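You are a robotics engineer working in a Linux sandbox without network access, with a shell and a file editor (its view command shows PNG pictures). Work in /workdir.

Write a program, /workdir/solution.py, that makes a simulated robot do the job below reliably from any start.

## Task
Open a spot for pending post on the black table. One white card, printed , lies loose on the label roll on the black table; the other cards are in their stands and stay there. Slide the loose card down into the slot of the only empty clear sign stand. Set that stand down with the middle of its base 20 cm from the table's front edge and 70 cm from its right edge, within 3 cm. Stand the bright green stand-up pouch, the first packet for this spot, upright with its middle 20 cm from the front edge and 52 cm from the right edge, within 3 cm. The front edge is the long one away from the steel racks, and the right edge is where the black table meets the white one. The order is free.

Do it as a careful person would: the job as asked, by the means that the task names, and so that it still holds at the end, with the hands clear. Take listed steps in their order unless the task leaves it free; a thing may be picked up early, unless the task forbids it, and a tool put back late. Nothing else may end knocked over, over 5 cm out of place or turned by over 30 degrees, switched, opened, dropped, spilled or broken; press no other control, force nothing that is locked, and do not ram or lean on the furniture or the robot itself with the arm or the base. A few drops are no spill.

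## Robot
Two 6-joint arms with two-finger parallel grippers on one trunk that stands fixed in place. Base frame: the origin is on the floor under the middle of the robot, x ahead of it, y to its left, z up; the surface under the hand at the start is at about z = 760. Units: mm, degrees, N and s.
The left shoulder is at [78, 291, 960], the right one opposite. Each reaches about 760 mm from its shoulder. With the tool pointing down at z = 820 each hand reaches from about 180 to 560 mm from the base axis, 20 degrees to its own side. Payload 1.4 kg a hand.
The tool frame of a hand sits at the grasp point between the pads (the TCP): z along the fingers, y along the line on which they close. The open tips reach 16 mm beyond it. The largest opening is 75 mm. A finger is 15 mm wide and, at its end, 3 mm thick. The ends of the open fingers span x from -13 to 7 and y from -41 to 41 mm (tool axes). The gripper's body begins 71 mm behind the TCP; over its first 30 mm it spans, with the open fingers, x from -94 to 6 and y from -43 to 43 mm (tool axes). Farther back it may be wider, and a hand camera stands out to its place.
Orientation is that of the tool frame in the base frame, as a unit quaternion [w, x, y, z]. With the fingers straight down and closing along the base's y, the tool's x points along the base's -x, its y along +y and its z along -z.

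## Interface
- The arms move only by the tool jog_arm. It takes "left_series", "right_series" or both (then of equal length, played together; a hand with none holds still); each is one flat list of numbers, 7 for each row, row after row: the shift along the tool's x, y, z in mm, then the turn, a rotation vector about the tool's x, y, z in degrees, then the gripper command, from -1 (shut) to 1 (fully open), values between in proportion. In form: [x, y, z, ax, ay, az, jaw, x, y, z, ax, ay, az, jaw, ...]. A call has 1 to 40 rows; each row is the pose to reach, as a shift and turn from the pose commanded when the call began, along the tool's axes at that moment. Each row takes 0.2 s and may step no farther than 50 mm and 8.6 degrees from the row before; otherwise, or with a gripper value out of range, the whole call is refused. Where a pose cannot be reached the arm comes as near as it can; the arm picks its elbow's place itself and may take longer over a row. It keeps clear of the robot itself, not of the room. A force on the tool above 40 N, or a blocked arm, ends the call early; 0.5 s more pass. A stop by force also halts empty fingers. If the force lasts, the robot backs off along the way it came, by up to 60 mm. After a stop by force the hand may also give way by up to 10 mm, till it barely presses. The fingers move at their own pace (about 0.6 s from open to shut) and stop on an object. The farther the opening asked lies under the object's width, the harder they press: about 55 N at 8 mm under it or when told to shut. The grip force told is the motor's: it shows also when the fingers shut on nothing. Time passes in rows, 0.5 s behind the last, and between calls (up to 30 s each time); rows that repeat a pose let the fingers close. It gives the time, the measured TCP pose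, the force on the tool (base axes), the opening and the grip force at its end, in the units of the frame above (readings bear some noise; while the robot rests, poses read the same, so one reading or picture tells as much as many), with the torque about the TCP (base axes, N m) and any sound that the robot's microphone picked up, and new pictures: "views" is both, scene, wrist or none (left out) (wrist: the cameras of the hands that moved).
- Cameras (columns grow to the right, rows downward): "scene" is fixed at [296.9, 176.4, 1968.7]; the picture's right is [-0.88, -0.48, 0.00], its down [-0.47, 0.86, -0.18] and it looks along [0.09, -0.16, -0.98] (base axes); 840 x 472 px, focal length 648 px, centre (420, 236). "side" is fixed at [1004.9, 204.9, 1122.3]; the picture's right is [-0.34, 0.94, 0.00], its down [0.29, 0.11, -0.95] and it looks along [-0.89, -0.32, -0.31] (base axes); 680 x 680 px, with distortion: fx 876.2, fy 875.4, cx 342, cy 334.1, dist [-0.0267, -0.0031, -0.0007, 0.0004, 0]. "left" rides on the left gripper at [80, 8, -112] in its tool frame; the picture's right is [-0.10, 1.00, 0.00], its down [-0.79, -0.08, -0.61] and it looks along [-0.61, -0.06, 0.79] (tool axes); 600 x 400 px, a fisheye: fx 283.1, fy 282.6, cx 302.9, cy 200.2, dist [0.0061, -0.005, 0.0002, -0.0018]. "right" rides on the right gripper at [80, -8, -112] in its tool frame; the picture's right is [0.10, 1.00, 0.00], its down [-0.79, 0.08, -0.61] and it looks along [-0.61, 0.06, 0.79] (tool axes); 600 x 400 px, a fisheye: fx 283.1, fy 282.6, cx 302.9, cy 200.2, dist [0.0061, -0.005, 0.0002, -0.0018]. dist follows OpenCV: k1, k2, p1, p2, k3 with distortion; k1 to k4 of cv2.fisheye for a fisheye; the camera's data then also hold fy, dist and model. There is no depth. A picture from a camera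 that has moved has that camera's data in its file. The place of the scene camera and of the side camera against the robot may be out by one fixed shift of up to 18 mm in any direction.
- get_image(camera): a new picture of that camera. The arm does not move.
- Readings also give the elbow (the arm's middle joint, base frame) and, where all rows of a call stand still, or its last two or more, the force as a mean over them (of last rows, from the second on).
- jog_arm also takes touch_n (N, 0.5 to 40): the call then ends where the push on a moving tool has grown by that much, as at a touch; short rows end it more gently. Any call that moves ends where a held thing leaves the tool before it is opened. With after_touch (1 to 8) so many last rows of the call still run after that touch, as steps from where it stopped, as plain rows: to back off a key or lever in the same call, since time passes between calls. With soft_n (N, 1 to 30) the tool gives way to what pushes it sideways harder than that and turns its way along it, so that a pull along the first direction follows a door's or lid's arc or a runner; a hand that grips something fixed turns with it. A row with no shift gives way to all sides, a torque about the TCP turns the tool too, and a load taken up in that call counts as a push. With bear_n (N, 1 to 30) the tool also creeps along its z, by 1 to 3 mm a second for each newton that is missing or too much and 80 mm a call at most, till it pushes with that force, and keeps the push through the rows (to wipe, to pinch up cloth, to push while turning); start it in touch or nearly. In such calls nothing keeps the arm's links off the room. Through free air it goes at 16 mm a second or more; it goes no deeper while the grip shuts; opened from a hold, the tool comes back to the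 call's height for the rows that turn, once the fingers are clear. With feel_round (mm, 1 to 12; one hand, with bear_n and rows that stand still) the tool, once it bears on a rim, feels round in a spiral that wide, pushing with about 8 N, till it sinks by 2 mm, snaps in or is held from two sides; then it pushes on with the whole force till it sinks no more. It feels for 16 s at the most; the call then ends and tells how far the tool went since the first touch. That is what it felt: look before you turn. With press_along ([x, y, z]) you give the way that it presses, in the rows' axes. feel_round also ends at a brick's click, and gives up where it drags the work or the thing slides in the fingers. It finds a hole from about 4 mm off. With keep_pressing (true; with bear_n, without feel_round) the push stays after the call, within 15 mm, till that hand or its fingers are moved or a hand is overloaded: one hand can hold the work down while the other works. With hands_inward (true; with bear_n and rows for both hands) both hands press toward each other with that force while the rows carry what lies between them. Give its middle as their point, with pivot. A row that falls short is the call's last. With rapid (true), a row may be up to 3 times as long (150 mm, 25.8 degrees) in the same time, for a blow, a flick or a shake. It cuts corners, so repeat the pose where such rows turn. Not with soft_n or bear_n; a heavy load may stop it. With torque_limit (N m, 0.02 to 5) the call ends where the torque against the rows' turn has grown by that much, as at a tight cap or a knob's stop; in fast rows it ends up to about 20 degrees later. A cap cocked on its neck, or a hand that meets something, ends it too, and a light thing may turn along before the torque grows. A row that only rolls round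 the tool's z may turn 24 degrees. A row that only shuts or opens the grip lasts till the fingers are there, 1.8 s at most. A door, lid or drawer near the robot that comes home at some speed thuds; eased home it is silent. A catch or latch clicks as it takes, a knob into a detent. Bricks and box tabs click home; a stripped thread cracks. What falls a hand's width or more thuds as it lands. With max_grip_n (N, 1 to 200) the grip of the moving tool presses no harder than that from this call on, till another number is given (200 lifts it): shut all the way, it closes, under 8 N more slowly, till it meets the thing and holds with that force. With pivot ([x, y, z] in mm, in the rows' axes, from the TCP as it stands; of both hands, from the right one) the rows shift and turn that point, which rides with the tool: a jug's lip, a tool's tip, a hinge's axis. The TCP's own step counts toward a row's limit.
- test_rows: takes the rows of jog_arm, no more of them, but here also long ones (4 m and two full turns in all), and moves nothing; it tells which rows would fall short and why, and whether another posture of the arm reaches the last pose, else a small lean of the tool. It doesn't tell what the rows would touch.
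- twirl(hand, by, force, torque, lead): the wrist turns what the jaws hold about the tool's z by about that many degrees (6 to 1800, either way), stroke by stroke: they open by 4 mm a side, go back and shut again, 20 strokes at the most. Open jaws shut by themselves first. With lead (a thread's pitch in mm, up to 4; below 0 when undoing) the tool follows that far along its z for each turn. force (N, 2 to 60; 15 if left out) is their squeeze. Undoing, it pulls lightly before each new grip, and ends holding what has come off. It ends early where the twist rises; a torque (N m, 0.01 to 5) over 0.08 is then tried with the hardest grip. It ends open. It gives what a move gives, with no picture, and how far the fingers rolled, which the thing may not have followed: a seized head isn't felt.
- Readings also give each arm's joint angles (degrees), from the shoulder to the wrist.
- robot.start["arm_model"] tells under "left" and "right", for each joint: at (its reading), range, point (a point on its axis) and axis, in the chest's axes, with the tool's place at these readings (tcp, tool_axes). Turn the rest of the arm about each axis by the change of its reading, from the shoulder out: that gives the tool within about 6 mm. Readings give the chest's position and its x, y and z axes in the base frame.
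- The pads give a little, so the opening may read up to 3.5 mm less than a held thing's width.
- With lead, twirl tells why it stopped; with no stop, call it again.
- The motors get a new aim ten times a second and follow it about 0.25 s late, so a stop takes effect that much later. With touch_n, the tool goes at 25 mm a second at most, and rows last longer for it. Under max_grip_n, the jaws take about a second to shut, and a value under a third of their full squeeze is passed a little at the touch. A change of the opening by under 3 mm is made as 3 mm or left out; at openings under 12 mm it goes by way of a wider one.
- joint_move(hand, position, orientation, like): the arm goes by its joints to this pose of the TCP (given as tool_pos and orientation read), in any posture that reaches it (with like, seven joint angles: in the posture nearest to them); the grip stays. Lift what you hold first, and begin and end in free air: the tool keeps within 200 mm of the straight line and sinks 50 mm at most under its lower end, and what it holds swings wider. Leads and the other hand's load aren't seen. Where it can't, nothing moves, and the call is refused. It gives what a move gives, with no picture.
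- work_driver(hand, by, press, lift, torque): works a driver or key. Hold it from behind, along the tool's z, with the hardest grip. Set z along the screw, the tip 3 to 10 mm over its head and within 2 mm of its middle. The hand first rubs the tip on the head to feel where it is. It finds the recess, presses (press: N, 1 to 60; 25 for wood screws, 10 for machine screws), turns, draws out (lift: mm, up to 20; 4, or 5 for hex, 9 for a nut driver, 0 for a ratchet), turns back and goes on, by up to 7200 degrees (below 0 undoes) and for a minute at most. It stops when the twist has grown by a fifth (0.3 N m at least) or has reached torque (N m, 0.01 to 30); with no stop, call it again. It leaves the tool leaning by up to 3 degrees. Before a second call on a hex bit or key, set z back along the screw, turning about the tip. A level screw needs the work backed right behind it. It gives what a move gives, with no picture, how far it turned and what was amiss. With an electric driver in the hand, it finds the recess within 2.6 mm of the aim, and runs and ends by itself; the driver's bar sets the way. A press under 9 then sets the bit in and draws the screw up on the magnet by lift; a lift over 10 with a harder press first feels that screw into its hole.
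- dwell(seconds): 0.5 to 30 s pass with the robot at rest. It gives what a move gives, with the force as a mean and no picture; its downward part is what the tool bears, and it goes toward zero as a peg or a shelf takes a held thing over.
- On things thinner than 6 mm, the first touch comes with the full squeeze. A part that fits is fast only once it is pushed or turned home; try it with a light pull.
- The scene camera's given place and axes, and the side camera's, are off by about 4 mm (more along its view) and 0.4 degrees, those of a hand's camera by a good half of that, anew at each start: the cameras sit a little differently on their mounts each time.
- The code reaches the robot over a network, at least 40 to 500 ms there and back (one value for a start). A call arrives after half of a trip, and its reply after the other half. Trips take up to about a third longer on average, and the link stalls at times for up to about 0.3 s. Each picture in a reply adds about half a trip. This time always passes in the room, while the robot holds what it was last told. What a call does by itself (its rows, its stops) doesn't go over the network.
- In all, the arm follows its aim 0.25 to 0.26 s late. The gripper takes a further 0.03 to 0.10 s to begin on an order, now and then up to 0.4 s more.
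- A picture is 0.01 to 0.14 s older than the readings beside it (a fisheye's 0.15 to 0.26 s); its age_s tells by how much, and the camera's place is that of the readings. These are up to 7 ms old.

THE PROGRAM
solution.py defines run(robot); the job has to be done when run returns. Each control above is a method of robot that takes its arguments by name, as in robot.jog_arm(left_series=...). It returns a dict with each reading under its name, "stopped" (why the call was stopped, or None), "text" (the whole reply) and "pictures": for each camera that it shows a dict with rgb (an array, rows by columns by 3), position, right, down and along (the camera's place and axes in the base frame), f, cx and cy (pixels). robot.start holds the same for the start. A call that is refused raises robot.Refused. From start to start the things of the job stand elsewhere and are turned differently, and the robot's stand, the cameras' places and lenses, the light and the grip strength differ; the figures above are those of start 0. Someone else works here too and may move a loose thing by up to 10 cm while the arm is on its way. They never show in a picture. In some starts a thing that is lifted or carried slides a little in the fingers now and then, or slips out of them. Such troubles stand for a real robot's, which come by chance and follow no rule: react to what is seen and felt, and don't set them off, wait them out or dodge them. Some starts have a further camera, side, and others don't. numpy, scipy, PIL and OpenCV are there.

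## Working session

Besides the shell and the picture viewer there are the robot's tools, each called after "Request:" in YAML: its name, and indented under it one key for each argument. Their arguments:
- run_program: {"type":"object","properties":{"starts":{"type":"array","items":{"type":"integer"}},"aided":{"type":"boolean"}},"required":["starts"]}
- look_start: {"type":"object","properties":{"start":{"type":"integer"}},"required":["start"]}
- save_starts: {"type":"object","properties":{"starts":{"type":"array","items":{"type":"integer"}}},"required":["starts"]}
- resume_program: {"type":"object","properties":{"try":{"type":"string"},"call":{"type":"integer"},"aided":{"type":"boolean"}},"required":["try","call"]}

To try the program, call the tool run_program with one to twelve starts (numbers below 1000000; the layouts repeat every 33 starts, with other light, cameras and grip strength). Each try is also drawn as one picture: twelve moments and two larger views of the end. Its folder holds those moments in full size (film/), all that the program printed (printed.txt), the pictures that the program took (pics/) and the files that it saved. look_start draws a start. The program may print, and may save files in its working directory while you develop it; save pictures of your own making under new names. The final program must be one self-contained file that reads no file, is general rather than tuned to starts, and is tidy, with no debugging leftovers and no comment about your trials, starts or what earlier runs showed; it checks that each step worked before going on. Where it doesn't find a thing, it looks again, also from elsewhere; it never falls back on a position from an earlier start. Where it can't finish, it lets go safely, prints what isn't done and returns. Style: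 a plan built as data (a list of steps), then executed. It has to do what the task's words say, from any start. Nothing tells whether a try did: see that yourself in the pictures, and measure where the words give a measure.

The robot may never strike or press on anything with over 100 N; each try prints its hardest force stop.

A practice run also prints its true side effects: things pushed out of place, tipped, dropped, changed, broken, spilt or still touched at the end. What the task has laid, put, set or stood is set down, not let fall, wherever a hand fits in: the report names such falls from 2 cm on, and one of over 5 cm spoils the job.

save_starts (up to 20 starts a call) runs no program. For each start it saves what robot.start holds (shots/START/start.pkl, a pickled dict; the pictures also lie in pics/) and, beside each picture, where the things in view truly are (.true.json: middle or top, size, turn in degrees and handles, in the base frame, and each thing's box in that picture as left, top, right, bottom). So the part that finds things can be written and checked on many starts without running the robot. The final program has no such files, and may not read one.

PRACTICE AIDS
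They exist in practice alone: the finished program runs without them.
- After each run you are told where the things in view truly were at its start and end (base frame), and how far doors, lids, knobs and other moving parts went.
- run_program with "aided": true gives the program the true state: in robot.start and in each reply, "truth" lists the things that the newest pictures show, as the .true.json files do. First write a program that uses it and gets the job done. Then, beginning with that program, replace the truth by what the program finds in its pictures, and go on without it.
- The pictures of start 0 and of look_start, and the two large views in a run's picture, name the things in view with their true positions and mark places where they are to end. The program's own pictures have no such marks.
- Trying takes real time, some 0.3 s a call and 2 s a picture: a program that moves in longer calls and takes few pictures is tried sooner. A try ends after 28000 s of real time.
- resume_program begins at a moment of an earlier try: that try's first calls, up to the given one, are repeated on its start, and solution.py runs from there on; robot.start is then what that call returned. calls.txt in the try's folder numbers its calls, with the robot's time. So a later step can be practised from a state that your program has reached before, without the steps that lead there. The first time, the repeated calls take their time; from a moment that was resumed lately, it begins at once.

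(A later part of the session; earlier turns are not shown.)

```bash
cd /workdir; cat dev/p2_vis.py
```

```text
# ---------------------------------------------------------------- pictures

def sample(image, pixels):
    """Bilinear values of an image at any array of pixels; zero outside."""
    flat = pixels.reshape(-1, 2).astype(np.float32)
    grid = np.pad(flat, ((0, -len(flat) % 1000), (0, 0))).reshape(-1, 1000, 2)
    values = cv2.remap(image, grid, None, cv2.INTER_LINEAR)
    return values.reshape(-1)[:len(flat)].reshape(pixels.shape[:-1])


def blur(image, sigma):
    return cv2.GaussianBlur(image, (0, 0), sigma)


def morph(image, operation, size):
    return cv2.morphologyEx(image, operation, cv2.getStructuringElement(cv2.MORPH_ELLIPSE, (size, size)))


def ramp(values, low, high):
    return np.clip((values - low) / (high - low), 0, 1)


class View:
    """One picture with its lens and the channels in which the things stand out."""

    def __init__(self, camera, data, gap=None):
        self.camera = camera
        self.focal = np.array([data['f'], data.get('fy', data['f'])])
        self.centre = np.array([data['cx'], data['cy']])
        self.model, self.dist = data.get('model'), data.get('dist')
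        self.rgb, self.index = data['rgb'], max(DEBUG.snaps, default=0)  #D
        red, green, blue = np.asarray(data['rgb'], np.float32).transpose(2, 0, 1)
        self.grey = (red + green + blue) / 3 + 20
        self.light = np.log(self.grey)
        self.white = np.minimum(np.minimum(red, green), blue) + 20
        self.blue = blur((blue - red) / self.grey, 0.8)
        self.green = blur((green - np.maximum(red, blue)) / (green + 20), 0.7) * ramp(green, 25, 45)
        self.lines = ramp(morph(blur(self.light, 0.9), cv2.MORPH_TOPHAT, 5 if gap is None else 11), 0.03, 0.12)
        self.clear = self._clear_of_gripper(gap)

    def project(self, points):
        """Pixels of points given in the camera's frame."""
        if self.model == 'fisheye':
            radius = np.hypot(points[..., 0], points[..., 1]) + 1e-9
            angle = np.arctan2(radius, points[..., 2])
            flat = points[..., :2] * (angle * self._stretch(np.minimum(angle, 1.5)) / radius)[..., None]
        else:
            flat = points[..., :2] / np.maximum(points[..., 2:], 1)
            flat = flat * self._stretch(np.minimum(norm(flat), 1.2))[..., None]
        return flat * self.focal + self.centre

    def rays(self, pixels):
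        """Directions of pixels in the camera's frame."""
        flat = (np.asarray(pixels, float) - self.centre) / self.focal
        seen = radius = norm(flat)
        for _ in range(5):
            radius = seen / self._stretch(radius)
        angle = radius if self.model == 'fisheye' else np.arctan(radius)
        return np.concatenate([unit(flat) * np.sin(angle)[..., None], np.cos(angle)[..., None]], -1)

    def _stretch(self, radius):
        if self.dist is None:
            return np.ones_like(radius)
        terms = self.dist if self.model == 'fisheye' else [self.dist[i] for i in (0, 1, 4)]
        return np.polyval([*terms[::-1], 1], radius * radius)

    def _clear_of_gripper(self, gap):
        """A mask of the pixels that show the room, not the camera's own hand or the picture's rim."""
        mask = np.zeros(self.grey.shape, np.uint8)
        mask[1:-1, 1:-1] = 1
        if gap is not None:
            rows, columns = np.indices(mask.shape)
            mask[norm((np.dstack([columns, rows]) - self.centre) / self.focal) > 1.06] = 0
            finger = np.array([[3, 0, 16], [3, 3, 16], [-8, 0, 16], [6, 0, -68], [6, 22, -68], [6, 22, -40],
                               [-94, 0, -62], [-94, 22, -68]]) + [0, gap / 2, 0]
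            for solid in (finger, finger * [1, -1, 1], corners((-94, 6), (-48, 48), (-105, -68))):
                self._blank(mask, apply(inv(MOUNTS[self.camera]), solid))
        return morph(mask, cv2.MORPH_ERODE, 11).astype(np.float32)

    def _blank(self, mask, solid):
        chords = np.linspace(solid[:, None], solid[None], 6).reshape(-1, 3)
        chords = chords[chords[:, 2] > 1]
        if len(chords):
            cv2.fillConvexPoly(mask, cv2.convexHull(self.project(chords).round().astype(np.int32)), 0)

    def without(self, solids):
        """The same picture, less what convex solids cover. They are given as points in the camera's frame."""
        mask = np.ones_like(self.clear)
        for solid in solids:
            self._blank(mask, solid)
        view = copy.copy(self)
        view.clear = self.clear * morph(mask, cv2.MORPH_ERODE, 5)
        return view


def at_height(view, camera, pixels, height):
    """The points at a height over the table that the given pixels show."""
    rays = view.rays(pixels) @ camera[:3, :3].T
    return camera[:3, 3] + rays * ((TABLE_Z + height - camera[2, 3]) / np.minimum(rays[..., 2:], -1e-3))


def from_above(view, camera, channel, xs, ys):
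    """A channel redrawn as a map of the table's plane; rows follow xs and columns ys."""
    grid = corners(xs, ys, [TABLE_Z]).reshape(len(xs), len(ys), 3)
    return sample(channel, view.project(apply(inv(camera), grid)))


def blobs(view, camera, mask, height, least, most):
    """Middles of the patches in a mask that are within reach and whose area in mm2 lies in a range."""
    _, _, stats, middles = cv2.connectedComponentsWithStats(morph(mask.astype(np.uint8), cv2.MORPH_OPEN, 3))
    places = at_height(view, camera, middles[1:], height)
    areas = stats[1:, cv2.CC_STAT_AREA] * (norm(places - camera[:3, 3]) / view.focal[0]) ** 2
    return places[(areas > least) & (areas < most) & (norm(places[:, :2]) < REACH)]


# ---------------------------------------------------------------- what the things look like

class Shape:
    """The outline of a thing. Its edges run so that the thing lies on the side their normals point to."""
    spacing = 5.0   # mm between samples of an edge
    noise = 0.8     # px of error in one sample
    rough = 0.0     # mm by which the real edge may stray from the model
    swell = 0.4     # px by which blur may move all edges outward
    enough = 0.55   # share of the outline that has to be found
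    doubt = (0.2, 0.2, 0.2, 0.15, 0.15, 0.15)  # by how much a whole fit may be off

    @property
    def opaque(self):
        """The convex parts that hide what lies behind them."""
        return [self.solid]

    def edges(self, eye):
        """Pairs of end points, as seen from a point in the thing's frame: the hull of a convex solid."""
        ahead = unit(self.solid.mean(0) - eye)
        across = unit(np.cross(ahead, [0.21, 0.37, 0.9]))
        rays = self.solid - eye
        flat = np.column_stack([rays @ across, rays @ np.cross(ahead, across)]) / np.maximum(rays @ ahead, 1)[:, None]
        ring = self.solid[cv2.convexHull((1000 * flat).astype(np.float32), returnPoints=False)[:, 0]]
        return list(zip(ring, np.roll(ring, -1, 0)))

    def outline(self, relative):
        """Sample points of the outline and their directions."""
        points, directions = [], []
        for start, end in np.array(self.edges(inv(relative)[:3, 3]), float):
            count = int(norm(end - start) / self.spacing)
            points.append(np.linspace(start, end, count + 2)[1:-1])
            directions.append(np.tile(unit(end - start), (count, 1)))
        return np.vstack(points), np.vstack(directions)

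    def channels(self, view, points):
        """(picture that is higher inside the thing, least step across the edge, samples it serves)."""
        raise NotImplementedError

    def evidence(self, view, points, pixels, normals, scale):
        """How much each pixel looks like lying within some pixels of the outline, from 0 to 1."""
        votes = np.zeros(pixels.shape[:-1])
        for image, least, which in self.channels(view, points):
            image, spot, step = blur(image, 0.5 * scale), pixels[..., which, :], 1.5 * scale * normals[which]
            seen = sample(view.clear, spot + step) * sample(view.clear, spot - step)
            votes[..., which] = seen * ramp(sample(image, spot + step) - sample(image, spot - step), 0, 3 * least)
        return votes

    def measure(self, view, points, pixels, normals, reach, px_per_mm):
        """For each sample, how far along its normal the edge lies; NaN where there is none."""
        shifts = np.full(len(points), np.nan)
        for image, least, which in self.channels(view, points):
            if not which.any():
                continue
            offsets, values = profiles(image, pixels[which], normals[which], reach + 2)
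            rise = values[:, 16:] - values[:, :-16]
            steep = (values[:, 11:-5] - values[:, 5:-11]) * (1 - 0.4 * (offsets[8:-8] / reach) ** 2)
            shifts[which] = [
                offsets[at] + crossing(self.linear(row[at:at + 17])) if gain[at] > least else np.nan
                for row, gain, at in zip(values, rise, steep.argmax(1))]
        return shifts

    @staticmethod
    def linear(values):
        """Undoes the channel's scale, so that an edge lies half way up its step."""
        return values

    def plausible(self, view, relative):
        return True


def profiles(image, pixels, normals, reach):
    """Values across edges in quarter pixels, averaged a little along them."""
    offsets = np.arange(-4 * reach, 4 * reach + 1) / 4
    across = pixels[:, None] + offsets[:, None] * normals[:, None]
    along = normals[:, None, ::-1] * [1, -1]
    return offsets, np.mean([sample(image, across + step * along) for step in (-1.5, -0.5, 0.5, 1.5)], 0)


def crossing(values):
    """Where a profile passes half way from its first value to its last, in pixels."""
    share = (values - values[0]) / (values[-1] - values[0])
    after = int(np.argmax(share > 0.5))
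    return (after - (share[after] - 0.5) / (share[after] - share[after - 1])) / 4


class Stand(Shape):
    """Clear acrylic shows only by its bright rims: three of the base and the top of the panel."""
    swell = 0.01
    opaque = [apply(MOUTH, corners((2.6, SLOT_DEPTH), (side * LIP_HALF_SPAN, side * STAND_WIDTH / 2), (0, 4.2)))
              for side in (1, -1)]

    def __init__(self, empty):
        self.empty = empty

    def edges(self, eye):
        back, side = 1.2 - STAND_LENGTH / 2, STAND_WIDTH / 2 - 1.2
        return [((back, side, 1.5), (70, side, 1.5)), ((back, -side, 1.5), (70, -side, 1.5)),
                ((back, -side, 1.5), (back, side, 1.5)), apply(MOUTH, [(0, -46, -1.5), (0, 46, -1.5)])]

    def evidence(self, view, points, pixels, normals, scale):
        lines = view.lines * view.clear
        return sample(blur(morph(lines, cv2.MORPH_DILATE, 2 * int(scale / 1.5) + 1), 0.7 * scale), pixels)

    def measure(self, view, points, pixels, normals, reach, px_per_mm):
        offsets, values = profiles(view.grey, pixels, normals, reach + 8)
        middle = np.arange(32, len(offsets) - 32)
        shifts = np.full(len(points), np.nan)
        for index, (row, flank) in enumerate(zip(values, np.minimum(6 * px_per_mm + 6, 30).astype(int))):
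            ratio = row[middle] / np.maximum(np.maximum(row[middle - flank], row[middle + flank]), 1)
            peak = middle[ratio.argmax()]
            if ratio.max() > 1.07:
                steps = np.arange(flank + 1)
                shifts[index] = offsets[peak] + (crossing(row[peak + steps]) - crossing(row[peak - steps])) / 2
        return shifts

    def plausible(self, view, relative):
        """Its base is bare, unlike a clear rack, and an empty panel is not much lighter than the table."""
        base = apply(relative, corners([*range(-76, 0, 2), *range(105, 135, 2)], range(-40, 41, 2), [0]))
        if sample(view.lines, view.project(base)).mean() > 0.12:
            return False
        panel = apply(relative @ MOUTH, corners(range(5, 55, 7), range(-35, 36, 10), [0]))
        around = apply(relative, corners(range(-80, 100, 20), (-70, 70), [0]))
        panel, around = (np.median(sample(view.white, view.project(points))) for points in (panel, around))
        return not self.empty or panel < 1.5 * around + 5

    def seeds(self, view, camera):
        """The best matches of the base's three rims in a map of the table."""
        xs, ys = np.arange(60, 820, 2.0), np.arange(-600, 600, 2.0)
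        lines = blur(from_above(view, camera, view.lines * view.clear, xs, ys), 1.0)
        matches = []
        for yaw in range(-90, 91, 4):
            stencil = np.zeros((121, 121), np.float32)
            for edge in self.edges(None)[:3]:
                ends = (apply(turn(z=yaw), edge)[:, 1::-1] / 2 + 60).round().astype(int)
                cv2.line(stencil, tuple(map(int, ends[0])), tuple(map(int, ends[1])), 1.0)
            match = cv2.filter2D(lines, -1, blur(stencil, 1.2) - blur(stencil, 5))
            for _ in range(3):
                _, score, _, (column, row) = cv2.minMaxLoc(match)
                matches.append((score, xs[row], ys[column], yaw))
                cv2.circle(match, (column, row), 40, 0.0, -1)
        best = []
        for _, x, y, yaw in sorted(matches, reverse=True):
            if np.hypot(x, y) < REACH and all(np.hypot(x - other[0], y - other[1]) > 40 for other in best):
                best.append((x, y, yaw))
        return [(on_table(*match), (5, 5, 0, 0, 0, 3)) for match in best[:5]]


class Card(Shape):
    solid = corners(*[(-size / 2, size / 2) for size in (CARD_HEIGHT, CARD_WIDTH, CARD_THICKNESS)])
    spacing = 3.0
    linear = staticmethod(np.exp)

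    def channels(self, view, points):
        return [(np.log(view.white), 0.2, np.ones(len(points), bool))]

    def plausible(self, view, relative):
        """It lies over the dark table, not on a coloured parcel, and its margins are blank."""
        margins = view.project(apply(relative, corners((-28, -22, 22, 28), range(-42, 43, 6), [0])))
        around = view.project(apply(relative, 1.25 * self.outline(relative)[0]))
        paper = sample(view.white, margins)
        return (np.mean(paper > 0.8 * np.percentile(paper, 80)) > 0.75
                and np.mean(np.abs(sample(view.blue, around) - 0.1) < 0.35) > 0.7)

    def seeds(self, view, camera):
        white = morph(view.white, cv2.MORPH_CLOSE, 5)
        places = []
        for level in (0.85, 0.7, 0.55):
            for place in blobs(view, camera, white > level * np.percentile(white, 99.7), ROLL_HEIGHT, 3000, 11000):
                if all(norm(place - other) > 20 for other in places):
                    places.append(place)
        return [(on_table(x, y, yaw, ROLL_HEIGHT + CARD_THICKNESS / 2), (7, 7, 0, 0, 0, 12))
                for x, y, _ in places for yaw in range(-72, 73, 36)]


class Roll(Shape):
    solid = np.vstack([apply(turn(z=angle), corners([ROLL_RADIUS], [0], (0, ROLL_HEIGHT)))
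                       for angle in range(0, 360, 15)])
    spacing = 4.0
    rough = 0.7
    enough = 0.45
    doubt = (0.8, 0.8, 0.8, 0.5, 0.5, 0.5)
    linear = staticmethod(np.exp)

    def channels(self, view, points):
        return [(np.log(view.white), 0.2, np.ones(len(points), bool))]


class Pouch(Shape):
    solid = np.vstack([corners((-49, 49), (-25, 25), [0]), corners((-49, 49), (-2, 2), [POUCH_HEIGHT])])
    rough = 4.0
    doubt = (3, 2, 3, 2, 2, 2)

    def channels(self, view, points):
        return [(ramp(view.green, 0.08, 0.22), 0.3, np.ones(len(points), bool))]

    def seeds(self, view, camera):
        return [(on_table(x, y, yaw), (10, 10, 0, 0, 0, 10))
                for x, y, _ in blobs(view, camera, view.green > 0.18, POUCH_HEIGHT * 0.4, 2500, 22000)
                for yaw in range(-90, 90, 30)]


class Table(Shape):
    """The black table: origin at its front right corner, where the white table begins; y along the front."""
    spacing = 10.0
    rough = 3.0
    swell = 0.01
    enough = 0.35
    doubt = (3, 3, 3, 0.3, 0.3, 0.3)

    def edges(self, eye):
        rim = -TABLE_THICKNESS if eye[0] < 0 else 0
        return [((0, 0, rim), (0, 900, rim)), ((0, -TABLE_GAP, 0), (220, -TABLE_GAP, 0)),
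                ((0, -260, 0), (0, -TABLE_GAP, 0))]

    def channels(self, view, points):
        black = points[:, 1] > 0
        return [(view.blue, 0.04, black), (np.log(view.white), 0.35, ~black)]

    def plausible(self, view, relative):
        """All along the joint, and well to the right of it, the white top is lighter than the black one."""
        tops = [view.project(apply(relative, corners(range(15, 110, 10), ys, [0])))
                for ys in (range(-200, -20, 15), [-20], [12], range(20, 300, 20))]
        white, near_white, *blacks = (sample(view.white, top)[sample(view.clear, top) > 0.99] for top in tops)
        if min(map(len, (white, near_white, *blacks))) < 4:
            return False
        level = 1.3 * max(map(np.median, blacks))
        return np.mean(white > level) > 0.6 and np.mean(near_white > level) > 0.8

    def seeds(self, view, camera):
        """Corners of white surfaces that open to the right and away from the robot."""
        xs, ys = np.arange(60, 620, 4.0), np.arange(-900, -100, 4.0)
        white, seen = (cv2.blur(from_above(view, camera, channel, xs, ys), (11, 11))
                       for channel in (np.log(view.white) * view.clear, view.clear))
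        mean = np.where(seen > 0.7, white / np.maximum(seen, 0.7), np.nan)
        inside, left, front = (np.roll(mean, step, (0, 1)) for step in ((-6, 6), (-6, -6), (6, 6)))
        match = np.nan_to_num(np.minimum(inside - left, inside - front))
        found = []
        for _ in range(3):
            column, row = cv2.minMaxLoc(match)[3]
            cv2.circle(match, (column, row), 15, 0.0, -1)
            found.append((on_table(xs[row], ys[column] + TABLE_GAP, 0), (8, 8, 0, 0, 0, 6)))
        return found


SHAPES = {'table': Table(), 'stand': Stand(empty=True), 'card': Card(), 'roll': Roll(), 'pouch': Pouch()}

Fit = namedtuple('Fit', 'shift cov score surprise')


def trace(view, relative, points, directions):
    """Pixels of outline samples, their normals, and which of them are in clear view."""
    inside = apply(relative, points)
    pixels = view.project(inside)
    along = unit(view.project(apply(relative, points + directions)) - pixels)
    return pixels, along[:, ::-1] * [-1, 1], (sample(view.clear, pixels) > 0.99) & (inside[:, 2] > 20)


def spread_in_pixels(view, relative, points, root):
    """How far outline samples move in the picture for each column of a covariance's root."""
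    here = view.project(apply(relative, points))
    moved = [view.project(apply(relative @ twist(0.1 * column), points)) for column in root.T]
    return np.stack([10 * (there - here) for there in moved], -1)


def search_outline(view, shape, relative, root):
    """Coarse to fine random search for the outline; returns the best twist in units of the root."""
    points, directions = shape.outline(relative)
    stride = len(points) // 70 + 1
    points, directions = points[::stride], directions[::stride]
    _, normals, seen = trace(view, relative, points, directions)
    if seen.sum() < 4:
        return np.zeros(6)
    motion = spread_in_pixels(view, relative, points[seen], root).reshape(-1, 6)
    gains, modes = np.linalg.eigh(motion.T @ motion / seen.sum())
    gains = np.sqrt(np.maximum(gains, 1e-9))
    random = np.random.default_rng(0)
    tries = np.vstack([np.zeros(6), 1.2 * random.normal(size=(int(np.clip(150 * gains.max(), 300, 3000)), 6))])
    for scale in [s for s in (6, 4, 2.5) if s < gains.max()] + [1.5, 1]:
        twists = tries @ root.T
        turned = Rotation.from_rotvec(twists[:, 3:], degrees=True).as_matrix()
        pixels = view.project(apply(relative, points @ turned.transpose(0, 2, 1) + twists[:, None, :3]))
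        scores = shape.evidence(view, points, pixels, normals, scale).mean(1) - 0.003 * (tries ** 2).sum(1)
        best = tries[np.argsort(-scores)[:20]]
        steps = random.normal(size=(400, 6)) * np.minimum(0.7 * scale / gains, 0.5) @ modes.T
        tries = np.vstack([best, np.repeat(best, 20, 0) + steps])
    return best[0]


def fit_outline(view, shape, relative, cov):
    """Fits a shape to a picture, given its expected pose in the camera and the covariance of that pose."""
    root = np.linalg.cholesky(cov)
    state = np.r_[search_outline(view, shape, relative, root), 0]
    for reach in (5, 3, 2, 2):
        placed = relative @ twist(root @ state[:6])
        points, directions = shape.outline(placed)
        pixels, normals, seen = trace(view, placed, points, directions)
        if seen.sum() < 8:
            return Fit(np.zeros(6), cov, 0.0, 0.0)
        points, pixels, normals = points[seen], pixels[seen], normals[seen]
        px_per_mm = view.focal[0] / norm(apply(placed, points))
        noise = np.hypot(shape.noise, shape.rough * px_per_mm)
        shifts = shape.measure(view, points, pixels, normals, reach + int(np.median(noise)), px_per_mm)
        found = np.isfinite(shifts)
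        motion = np.einsum('ni,nik->nk', normals, spread_in_pixels(view, placed, points, root))
        slope = np.column_stack([motion, np.full(len(points), -shape.swell)])[found] / noise[found, None]
        target = shifts[found] / noise[found] + slope[:, :6] @ state[:6]
        for width in (reach / 2, 0.7, 0.7, 0.7):
            weights = 1 / (1 + ((target - slope @ state) / width) ** 2) ** 2
            information = np.eye(7) + slope.T @ (weights[:, None] * slope)
            state = np.linalg.solve(information, slope.T @ (weights * target))
    score = (np.abs(target - slope @ state) < 0.9).sum() / max(seen.sum(), 0.4 * len(seen))
    view.last = (pixels, normals, shifts, found, np.abs(target - slope @ state) < 0.9, state)  #D
    return Fit(root @ state[:6], root @ np.linalg.inv(information)[:6, :6] @ root.T, score, norm(state))


def lip_cover(view, card, depth):
    """By how many mm the stand's dark lips hide each side of a card that is this deep in the slot."""
    def rows(xs, ys):
        return sample(view.white, view.project(apply(card, corners(xs, ys, [0])))).reshape(len(xs), len(ys))

    rim = CARD_HEIGHT / 2 - depth
    paper = np.percentile(rows(range(-30, 31, 2), range(-36, 37, 2)), 75)
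    covers = []
    for side in (1, -1):
        outside, inside = (
            np.percentile(ramp(rows(xs, side * np.arange(36, 49, 0.25)), 0.55 * paper, 0.85 * paper).sum(1) / 4, 75)
            for xs in (np.linspace(max(rim - 14, 2 - CARD_HEIGHT / 2), rim - 3, 12),
                       np.linspace(rim + 6, CARD_HEIGHT / 2 - 3, 30)))
        covers.append(outside - inside)
    return covers
```

```bash
cd /workdir; cat dev/p3_belief.py
```

```text
# ---------------------------------------------------------------- the arms' kinematics

JOINTS = [0, 1, 3, 4, 5, 6]  # the readings that belong to real joints
TRUNK_FRONT, TRUNK_TOP, WRIST_RADIUS = 174.0, 870.0, 37.0


class Chain:
    """Forward and inverse kinematics of one arm."""

    def __init__(self, start, hand):
        model = start['arm_model'][hand]
        self.at, self.points = np.array(model['at'])[JOINTS], np.array(model['point'])[JOINTS]
        self.axes = unit(np.array(model['axis'])[JOINTS])
        self.low, self.high = (np.array(model['range'], float)[JOINTS] + [2.5, -2.5]).T
        self.low[2] = 22.0  # short of a stretched elbow
        self.tool = pose(model['tcp'], orthonormal(model['tool_axes']))
        self.chest = pose(start['chest position'], orthonormal(start['chest axes']))

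    def links(self, angles):
        """The tool's pose, and a point and the axis of each joint."""
        frame, points, axes = self.chest, [], []
        for point, axis, change in zip(self.points, self.axes, angles - self.at):
            points.append(apply(frame, point))
            axes.append(frame[:3, :3] @ axis)
            turned = rot(axis * change)
            frame = frame @ pose(point - turned @ point, turned)
        return frame @ self.tool, np.array(points), np.array(axes)

    def forward(self, angles):
        return self.links(angles)[0]

    def trunk_gap(self, angles):
        """The room between the wrist and the robot's own trunk, less a margin."""
        x, _, z = self.links(angles)[1][3]
        return np.hypot(max(x - TRUNK_FRONT, 0), max(z - TRUNK_TOP, 0)) - WRIST_RADIUS - 4

    def inverse(self, goal, angles, offset=0.0):
        """Motor angles that reach a pose when the links stand off by an offset, or None."""
        for _ in range(50):
            tool, points, axes = self.links(angles + offset)
            error = np.r_[goal[:3, 3] - tool[:3, 3], 200 * np.radians(rotvec(goal @ inv(tool)))]
            if norm(error) < 0.03:
                return angles if self.trunk_gap(angles) > 0 else None
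            slope = np.vstack([np.cross(axes, tool[:3, 3] - points).T, 200 * axes.T])
            step = np.degrees(np.linalg.solve(slope.T @ slope + 25 * np.eye(6), slope.T @ error))
            before, angles = angles, np.clip(angles + step * min(1, 20 / np.abs(step).max()), self.low, self.high)
            if np.abs(angles - before).max() < 1e-4:
                break
        return None

    def balls(self, angles, gap):
        """Middles and radii of balls that cover the hand, its camera and the forearm."""
        tool, joints, _ = self.links(angles)
        finger = np.array([[1, 2, 9, 5], [0, 4, -10, 7], [-16, 4, -10, 7], [-2, 8, -35, 10], [-36, 6, -35, 10],
                           [-6, 11, -60, 13], [-44, 11, -60, 13], [-82, 11, -60, 13]]) + [0, gap / 2, 0, 0]
        body = [[x, y, -82, 16] for x in (-8, -44, -80) for y in (-30, 0, 30)]
        rest = [[-44, 0, -120, 33], [-44, 0, -165, 33], [15, 0, -115, 14], [45, 0, -115, 14], [88, 0, -120, 26]]
        hand = np.vstack([finger, finger * [1, -1, 1, 1], body, rest])
        links = np.vstack([joints[4] + 25 * unit(joints[4] - joints[5]), np.linspace(joints[3], joints[2], 6)])
        return np.vstack([apply(tool, hand[:, :3]), links]), np.r_[hand[:, 3], np.full(len(links), WRIST_RADIUS)]


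# ---------------------------------------------------------------- what the robot believes

OFFSET_SIGMA = (0.9, 1.3, 0.9, 2.0, 1.6, 3.0)     # between the motors' readings and the links
PLAY_SIGMA = (0.1, 0.08, 0.08, 0.12, 0.15, 0.15)  # the part of that which changes with each move
DRIFT = 0.03                                      # of the offsets, by the root of the degrees travelled
SLIDES = {'stand': (2, 2, 2, 2, 1, 2), 'pouch': (4, 3, 3, 2, 3, 2), 'card': (2, 2, 0, 0, 0, 3)}  # in the fingers


class Belief:
    """A Kalman filter over blocks of six values: poses of cameras and things, and errors of joints."""

    def __init__(self, start):
        self.chains = {hand: Chain(start, hand) for hand in MOUNTS}
        self.angles = {hand: np.array(start[hand + '_joint angles'])[JOINTS] for hand in MOUNTS}
        self.gaps = {hand: start[hand + '_finger_gap'] for hand in MOUNTS}
        self.shapes = dict(SHAPES)
        self.values, self.holder, self.cov = {}, {}, np.zeros((0, 0))
        scene = start['pictures']['scene']
        axes = orthonormal([scene['right'], scene['down'], scene['along']])
        self.reset('scene', pose(scene['position'], axes), (9, 9, 10, 0.4, 0.4, 0.4))
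        for hand, mount in MOUNTS.items():
            self.reset(hand + ' mount', mount, (1.2, 1.2, 1.2, 0.25, 0.25, 0.25))
            self.reset(hand + ' offset', np.zeros(6), OFFSET_SIGMA)
            self.reset(hand + ' play', np.zeros(6), PLAY_SIGMA)

    def _block(self, name):
        first = 6 * list(self.values).index(name)
        return slice(first, first + 6)

    def reset(self, name, value, sigma, holder=None):
        """Starts a block anew. The pose of a thing with a holder is kept in that hand's tool frame."""
        if name not in self.values:
            self.cov = np.pad(self.cov, (0, 6))
        self.values[name], self.holder[name] = value, holder
        block = self._block(name)
        self.cov[block, :] = self.cov[:, block] = 0
        self.loosen(name, sigma)

    def loosen(self, name, sigma):
        block = self._block(name)
        self.cov[block, block] += np.diag(np.square(sigma, dtype=float) + 1e-4)

    def snapshot(self):
        return dict(self.values), dict(self.holder), self.cov.copy()

    def restore(self, snapshot):
        self.values, self.holder, self.cov = dict(snapshot[0]), dict(snapshot[1]), snapshot[2].copy()

    def moved(self, hand, angles):
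        """Takes in new motor angles; the farther a joint went, the less is left of its former play."""
        travel = np.abs(angles - self.angles[hand])
        kept = np.exp(-travel / 0.5)
        self.loosen(hand + ' offset', DRIFT * np.sqrt(travel))
        self.angles[hand] = angles
        block = self._block(hand + ' play')
        self.values[hand + ' play'] = self.values[hand + ' play'] * kept
        self.cov[block, :] *= kept[:, None]
        self.cov[:, block] *= kept
        self.loosen(hand + ' play', np.sqrt(1 - kept ** 2) * PLAY_SIGMA)

    def offset(self, hand):
        return self.values[hand + ' offset'] + self.values[hand + ' play']

    def tool(self, hand):
        return self.chains[hand].forward(self.angles[hand] + self.offset(hand))

    def camera(self, name):
        return self.tool(name) @ self.values[name + ' mount'] if name in MOUNTS else self.values[name]

    def balls(self, hand):
        return self.chains[hand].balls(self.angles[hand] + self.offset(hand), self.gaps[hand])

    def __contains__(self, thing):
        return thing in self.values

    def __getitem__(self, thing):
        holder = self.holder[thing]
        return self.tool(holder) @ self.values[thing] if holder else self.values[thing]

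    def _nudged(self, name, step):
        value = self.values[name]
        return value @ twist(step) if value.ndim == 2 else value + step

    def _expect(self, camera, thing):
        """A thing's pose in a camera, and its slope against the whole state."""
        relative = inv(self.camera(camera)) @ self[thing]
        slope = np.zeros((6, len(self.cov)))
        for name, value in list(self.values.items()):
            if name.split()[0] in (camera, thing, self.holder[thing]):
                for index, step in enumerate(0.01 * np.eye(6)):
                    self.values[name] = self._nudged(name, step)
                    changed = between(relative, inv(self.camera(camera)) @ self[thing])
                    slope[:, self._block(name).start + index] = changed / 0.01
                    self.values[name] = value
        return relative, slope

    def _shift(self, change):
        for name in self.values:
            self.values[name] = self._nudged(name, change[self._block(name)])

    def _unhidden(self, view, thing):
        """A picture less the parts where arms or other things may hide this thing."""
        solids = [apply(self[other], solid) for other, shape in self.shapes.items()
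                  if other in self and other not in (thing, 'table') for solid in shape.opaque]
        ball = unit(corners(*[(-1, 0, 1)] * 3))
        solids += [middle + radius * ball for hand in MOUNTS if hand != view.camera
                   for middle, radius in zip(*self.balls(hand))]
        to_camera = inv(self.camera(view.camera))
        distance = norm((to_camera @ self[thing])[:3, 3]) + (np.inf if thing == 'table' else 60)
        solids = [apply(to_camera, solid) for solid in solids]
        return view.without([solid for solid in solids if norm(solid.mean(0)) < distance])

    def observe(self, view, thing, most_surprise=4.5):
        """Looks for a thing where it is believed to be and learns from it. Returns the score, 0 if unseen."""
        shape, view = self.shapes[thing], self._unhidden(view, thing)
        relative, slope = self._expect(view.camera, thing)
        doubt = np.diag(np.square(shape.doubt))
        spread = slope @ self.cov @ slope.T + 1e-4 * np.eye(6)
        fit = fit_outline(view, shape, relative, spread + doubt)
        DEBUG.fit(view, thing, fit)  #D
        if fit.score < shape.enough or fit.surprise > most_surprise:
            return 0.0
        gain = self.cov @ slope.T @ np.linalg.inv(spread)
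        seen = relative @ twist(spread @ np.linalg.solve(spread + doubt, fit.shift))
        for _ in range(3):
            self._shift(gain @ between(inv(self.camera(view.camera)) @ self[thing], seen))
        slope = self._expect(view.camera, thing)[1]
        spread = slope @ self.cov @ slope.T + doubt
        gain = self.cov @ slope.T @ np.linalg.inv(spread)
        self.cov = self.cov - gain @ (spread - fit.cov) @ gain.T
        self.cov = (self.cov + self.cov.T) / 2
        return fit.score

    def find(self, view, thing):
        """Looks for a thing where it was, then near there, then all over a picture. Returns as observe does."""
        before = self.snapshot()
        top, best = 0.0, before
        for count, fresh in enumerate(self._guesses(view, thing)):
            score = self.observe(view, thing, min(4.0 + count, 5.5))
            if score > top + 0.07 and (not fresh or self.shapes[thing].plausible(
                    view, inv(self.camera(view.camera)) @ self[thing])):
                top, best = score, self.snapshot()
                DEBUG.best = DEBUG.last  #D
            self.restore(before)
            if top > 0.88:
                break
        self.restore(best)
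        DEBUG.last = DEBUG.best if top else DEBUG.last  #D
        return top

    def _guesses(self, view, thing):
        """Sets up one guess at a thing's pose after the other; yields whether it owes nothing to the last pose."""
        if self.holder.get(thing):
            for size in (0, 1, 3):
                self.loosen(thing, size * np.array(SLIDES[thing]))
                yield False
            return
        if thing in self:
            yield False
            self.loosen(thing, (4, 4, 0, 0, 0, 3))
            yield False
            self._suppose(view.camera, thing, self[thing], (20, 20, 0, 0, 0, 8))
            yield False
        for place, sigma in self.shapes[thing].seeds(view, self.camera(view.camera)):
            self._suppose(view.camera, thing, place, sigma)
            yield True

    def _suppose(self, camera, thing, place, sigma):
        """Starts a thing anew, its place and heading roughly known as that camera sees them."""
        self.reset(thing, place, (200, 200, 0, 0, 0, 45))
        free = np.flatnonzero(sigma)
        slope = self._expect(camera, thing)[1][free]
        spread = slope @ self.cov @ slope.T + np.diag(np.square(sigma)[free])
        self.cov = self.cov - self.cov @ slope.T @ np.linalg.solve(spread, slope @ self.cov)
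```

```bash
cd /workdir; cat dev/p4_arm.py
```

```text
# ---------------------------------------------------------------- moving an arm

FULL_GAP = 75.0
BACKLASH = 0.15  # of the first joint, to either side


class Arm:
    """Sends paths to one arm. Each joint is commanded ahead of its aim by the lag that friction gives it."""

    def __init__(self, robot, belief, hand):
        self.robot, self.belief, self.hand, self.chain = robot, belief, hand, belief.chains[hand]
        self.aim = belief.angles[hand]
        self.command = None
        self.asked_gap = self.gap
        self.sense, self.bias = np.zeros(6), np.zeros(6)
        self.band = np.array([0.27, 0.55, 0.35, 0.28, 0.3, 0.3])

    @property
    def angles(self):
        return self.belief.angles[self.hand]

    @property
    def gap(self):
        return self.belief.gaps[self.hand]

    @property
    def tool(self):
        return self.belief.tool(self.hand)

    def tool_at(self, angles):
        return self.chain.forward(angles + self.belief.offset(self.hand))

    def balls(self, angles, gap=None):
        return self.chain.balls(angles + self.belief.offset(self.hand), self.gap if gap is None else gap)

    def solve(self, goal, near=None):
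        """Joint angles for a tool pose, sought from a posture nearby, by default the present one."""
        for start in (self.aim if near is None else near, self.chain.at):
            angles = self.chain.inverse(goal, start, self.belief.offset(self.hand))
            if angles is not None:
                return angles
        raise Failed(f'the {self.hand} arm cannot reach that far')

    def reaches(self, goal, near=None):
        """Whether a tool pose is within reach with a little to spare."""
        try:
            angles = self.solve(goal, near)
        except Failed:
            return False
        spare = np.minimum(angles - self.chain.low, self.chain.high - angles)
        return spare.min() > 1 and spare[2] > 5 and self.chain.trunk_gap(angles) > 3

    def first_in_reach(self, goals, near=None):
        for goal in goals:
            if self.reaches(goal, near):
                return goal
        raise Failed(f'the {self.hand} arm cannot reach that far')

    def straight(self, goals, step=20.0, start=None):
        """Joint angles along straight lines through tool poses."""
        path = [self.aim if start is None else start]
        here = self.tool_at(path[0])
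        for goal in goals:
            way = between(here, goal)
            count = int(max(norm(way[:3]) / step, norm(way[3:]) / min(5.0, step))) + 1
            for share in np.arange(1, count + 1) / count:
                path.append(self.solve(here @ twist(share * way), path[-1]))
            here = goal
        return path[1:]

    def swing(self, postures):
        """Joint angles along straight lines in joint space."""
        path = [self.aim]
        for posture in postures:
            probes = [self.chain.forward(angles) for angles in np.linspace(path[-1], posture, 9)]
            ways = np.array([between(a, b) for a, b in zip(probes, probes[1:])])
            rows = max(8 * norm(ways[:, :3]).max() / 32, 8 * norm(ways[:, 3:]).max() / 6,
                       np.abs(posture - path[-1]).max() / 9)
            path.extend(np.linspace(path[-1], posture, int(rows) + 2)[1:])
        return path[1:]

    def line(self, *goals, step=20.0, **options):
        self.follow(self.straight(goals, step), **options)

    def follow(self, path, gap=None, **options):
        """Plays joint angles, one set a row."""
        if self.command is None:
            self._anchor()
        self.asked_gap = self.asked_gap if gap is None else gap
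        for first in range(0, len(path), 40):
            before, sense, rows, base = self.angles, self.sense, [], inv(self.command)
            turning = self.aim
            for angles in path[first:first + 40]:
                change = angles - turning
                moving = (np.abs(change) > 0.04) | (change * sense > 0)
                sense, turning = np.where(moving, np.sign(change), sense), np.where(moving, angles, turning)
                command = self.chain.forward(angles + self.bias + self.band * sense)
                step = base @ command
                rows += [*step[:3, 3], *rotvec(step), 2 * self.asked_gap / FULL_GAP - 1]
            series = {self.hand + '_series': [round(float(value), 4) for value in rows]}
            reply = self.robot.jog_arm(**series, **options)
            self.aim, self.command, self.sense = angles, command, sense
            self._read(reply)
            DEBUG.log('  ', self.hand[0], 't', reply['t'], 'n', len(rows) // 7, 'at', self.tool[:3, 3].round(1), 'err', (self.tool[:3, 3] - self.tool_at(self.aim)[:3, 3]).round(1), 'dq', self.angles - self.aim, 'F', reply[self.hand + '_contact_force'], 'gap', self.gap, reply[self.hand + '_grip_force'], reply['stopped'] or '', [l for l in reply['text'].split('\n') if 'sound' in l or 'short' in l] or '')  #D
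            astray = norm(between(self.tool, self.tool_at(self.aim))) > 25
            if reply['stopped'] or astray or 'out of reach' in reply['text']:
                self.aim, self.command = self.angles, None
                raise Failed(f'the {self.hand} arm stopped: {reply["stopped"] or "it fell short of its path"}')
            lag = np.clip(self.aim - self.angles, -0.4, 0.4) * (np.abs(self.angles - before) > 0.25)
            self.bias = np.clip(self.bias + 0.45 * lag, -0.9, 0.9)
            self.band = np.clip(self.band + 0.25 * lag * sense, 0.05, 0.9)

    def grip(self, gap, **options):
        """Opens or shuts the fingers and waits till they stand still."""
        self.asked_gap, self.bias = gap, np.zeros(6)
        for _ in range(4):
            before = self.gap
            reply = self.robot.jog_arm(**{self.hand + '_series': [0.0] * 6 + [2 * gap / FULL_GAP - 1]}, **options)
            self._read(reply)
            DEBUG.log('   grip', self.hand[0], 't', reply['t'], self.tool[:3, 3].round(1), self.gap, reply[self.hand + '_grip_force'], reply['stopped'] or '')  #D
            if min(abs(self.gap - before), abs(self.gap - gap)) < 1.5:
                break

    def settle(self, goal, within):
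        """Trims the joints that came to rest off a pose."""
        for _ in range(2):
            if norm(between(self.tool, goal)[:3]) < within:
                break
            target = self.solve(goal)
            self.aim = np.where(np.abs(target - self.angles) > 0.12, self.angles, target)
            self.follow(np.linspace(self.aim, target, 4)[1:])

    def _anchor(self):
        """Rows count from the pose last commanded, so make that pose known."""
        self.aim = np.clip(self.angles, self.chain.low, self.chain.high)
        command = self.chain.forward(self.aim)
        x, y, z, w = Rotation.from_matrix(command[:3, :3]).as_quat().tolist()
        self._read(self.robot.joint_move(hand=self.hand, position=command[:3, 3].tolist(), orientation=[w, x, y, z]))
        self.command = command

    def _read(self, reply):
        """Joint angles from a reply, sharpened by its finer reading of the tool's place."""
        angles = np.array(reply[self.hand + '_joint angles'])[JOINTS]
        tool, points, axes = self.chain.links(angles)
        slope = np.cross(axes, tool[:3, 3] - points).T * np.radians(1)
        miss = reply[self.hand + '_tool_pos'] - tool[:3, 3]
        angles = angles + slope.T @ np.linalg.solve(slope @ slope.T + 5 * np.eye(3), miss)
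        angles[0] = np.clip(self.aim[0], angles[0] - BACKLASH, angles[0] + BACKLASH) if abs(
            angles[0] - self.angles[0]) < BACKLASH else angles[0] - BACKLASH * self.sense[0]
        self.belief.gaps[self.hand] = reply[self.hand + '_finger_gap']
        self.belief.moved(self.hand, angles)


# ---------------------------------------------------------------- keeping clear of things

def box(xs, ys, zs):
    """A box as its middle and its half sizes."""
    limits = np.array([xs, ys, zs], float)
    return limits.mean(1), np.ptp(limits, axis=1) / 2


BOXES = {
    'stand': [box((-88, 88), (-52, 52), (0, 4)), box((36, 88), (-52, 52), (0, 60))],
    'pouch': [box((-50, 50), (-half, half), (0, top)) for half, top in ((27, 45), (20, 90), (12, 140))],
    'roll': [box((-36, 36), (-18, 18), (0, 67)), box((-18, 18), (-36, 36), (0, 67)),
             box((-29, 29), (-29, 29), (0, 67))],
    'card': [box((-34, 34), (-45, 45), (-1, 1))],
}


def skin(thing):
    """Points all over a thing, in its own frame."""
    return np.vstack([middle + half * corners(*[np.linspace(-1, 1, int(size // 12) + 2) for size in half])
                      for middle, half in BOXES[thing]])


def distance_to(thing, place, points):
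    """Distances of points from a thing; below zero inside it."""
    local = apply(inv(place), points)
    beyond = np.array([np.abs(local - middle) - half for middle, half in BOXES[thing]])
    return (norm(np.maximum(beyond, 0)) + np.minimum(beyond.max(-1), 0)).min(0)


def gap_between(balls, others):
    return (norm(balls[0][:, None] - others[0]) - balls[1][:, None] - others[1]).min()
```

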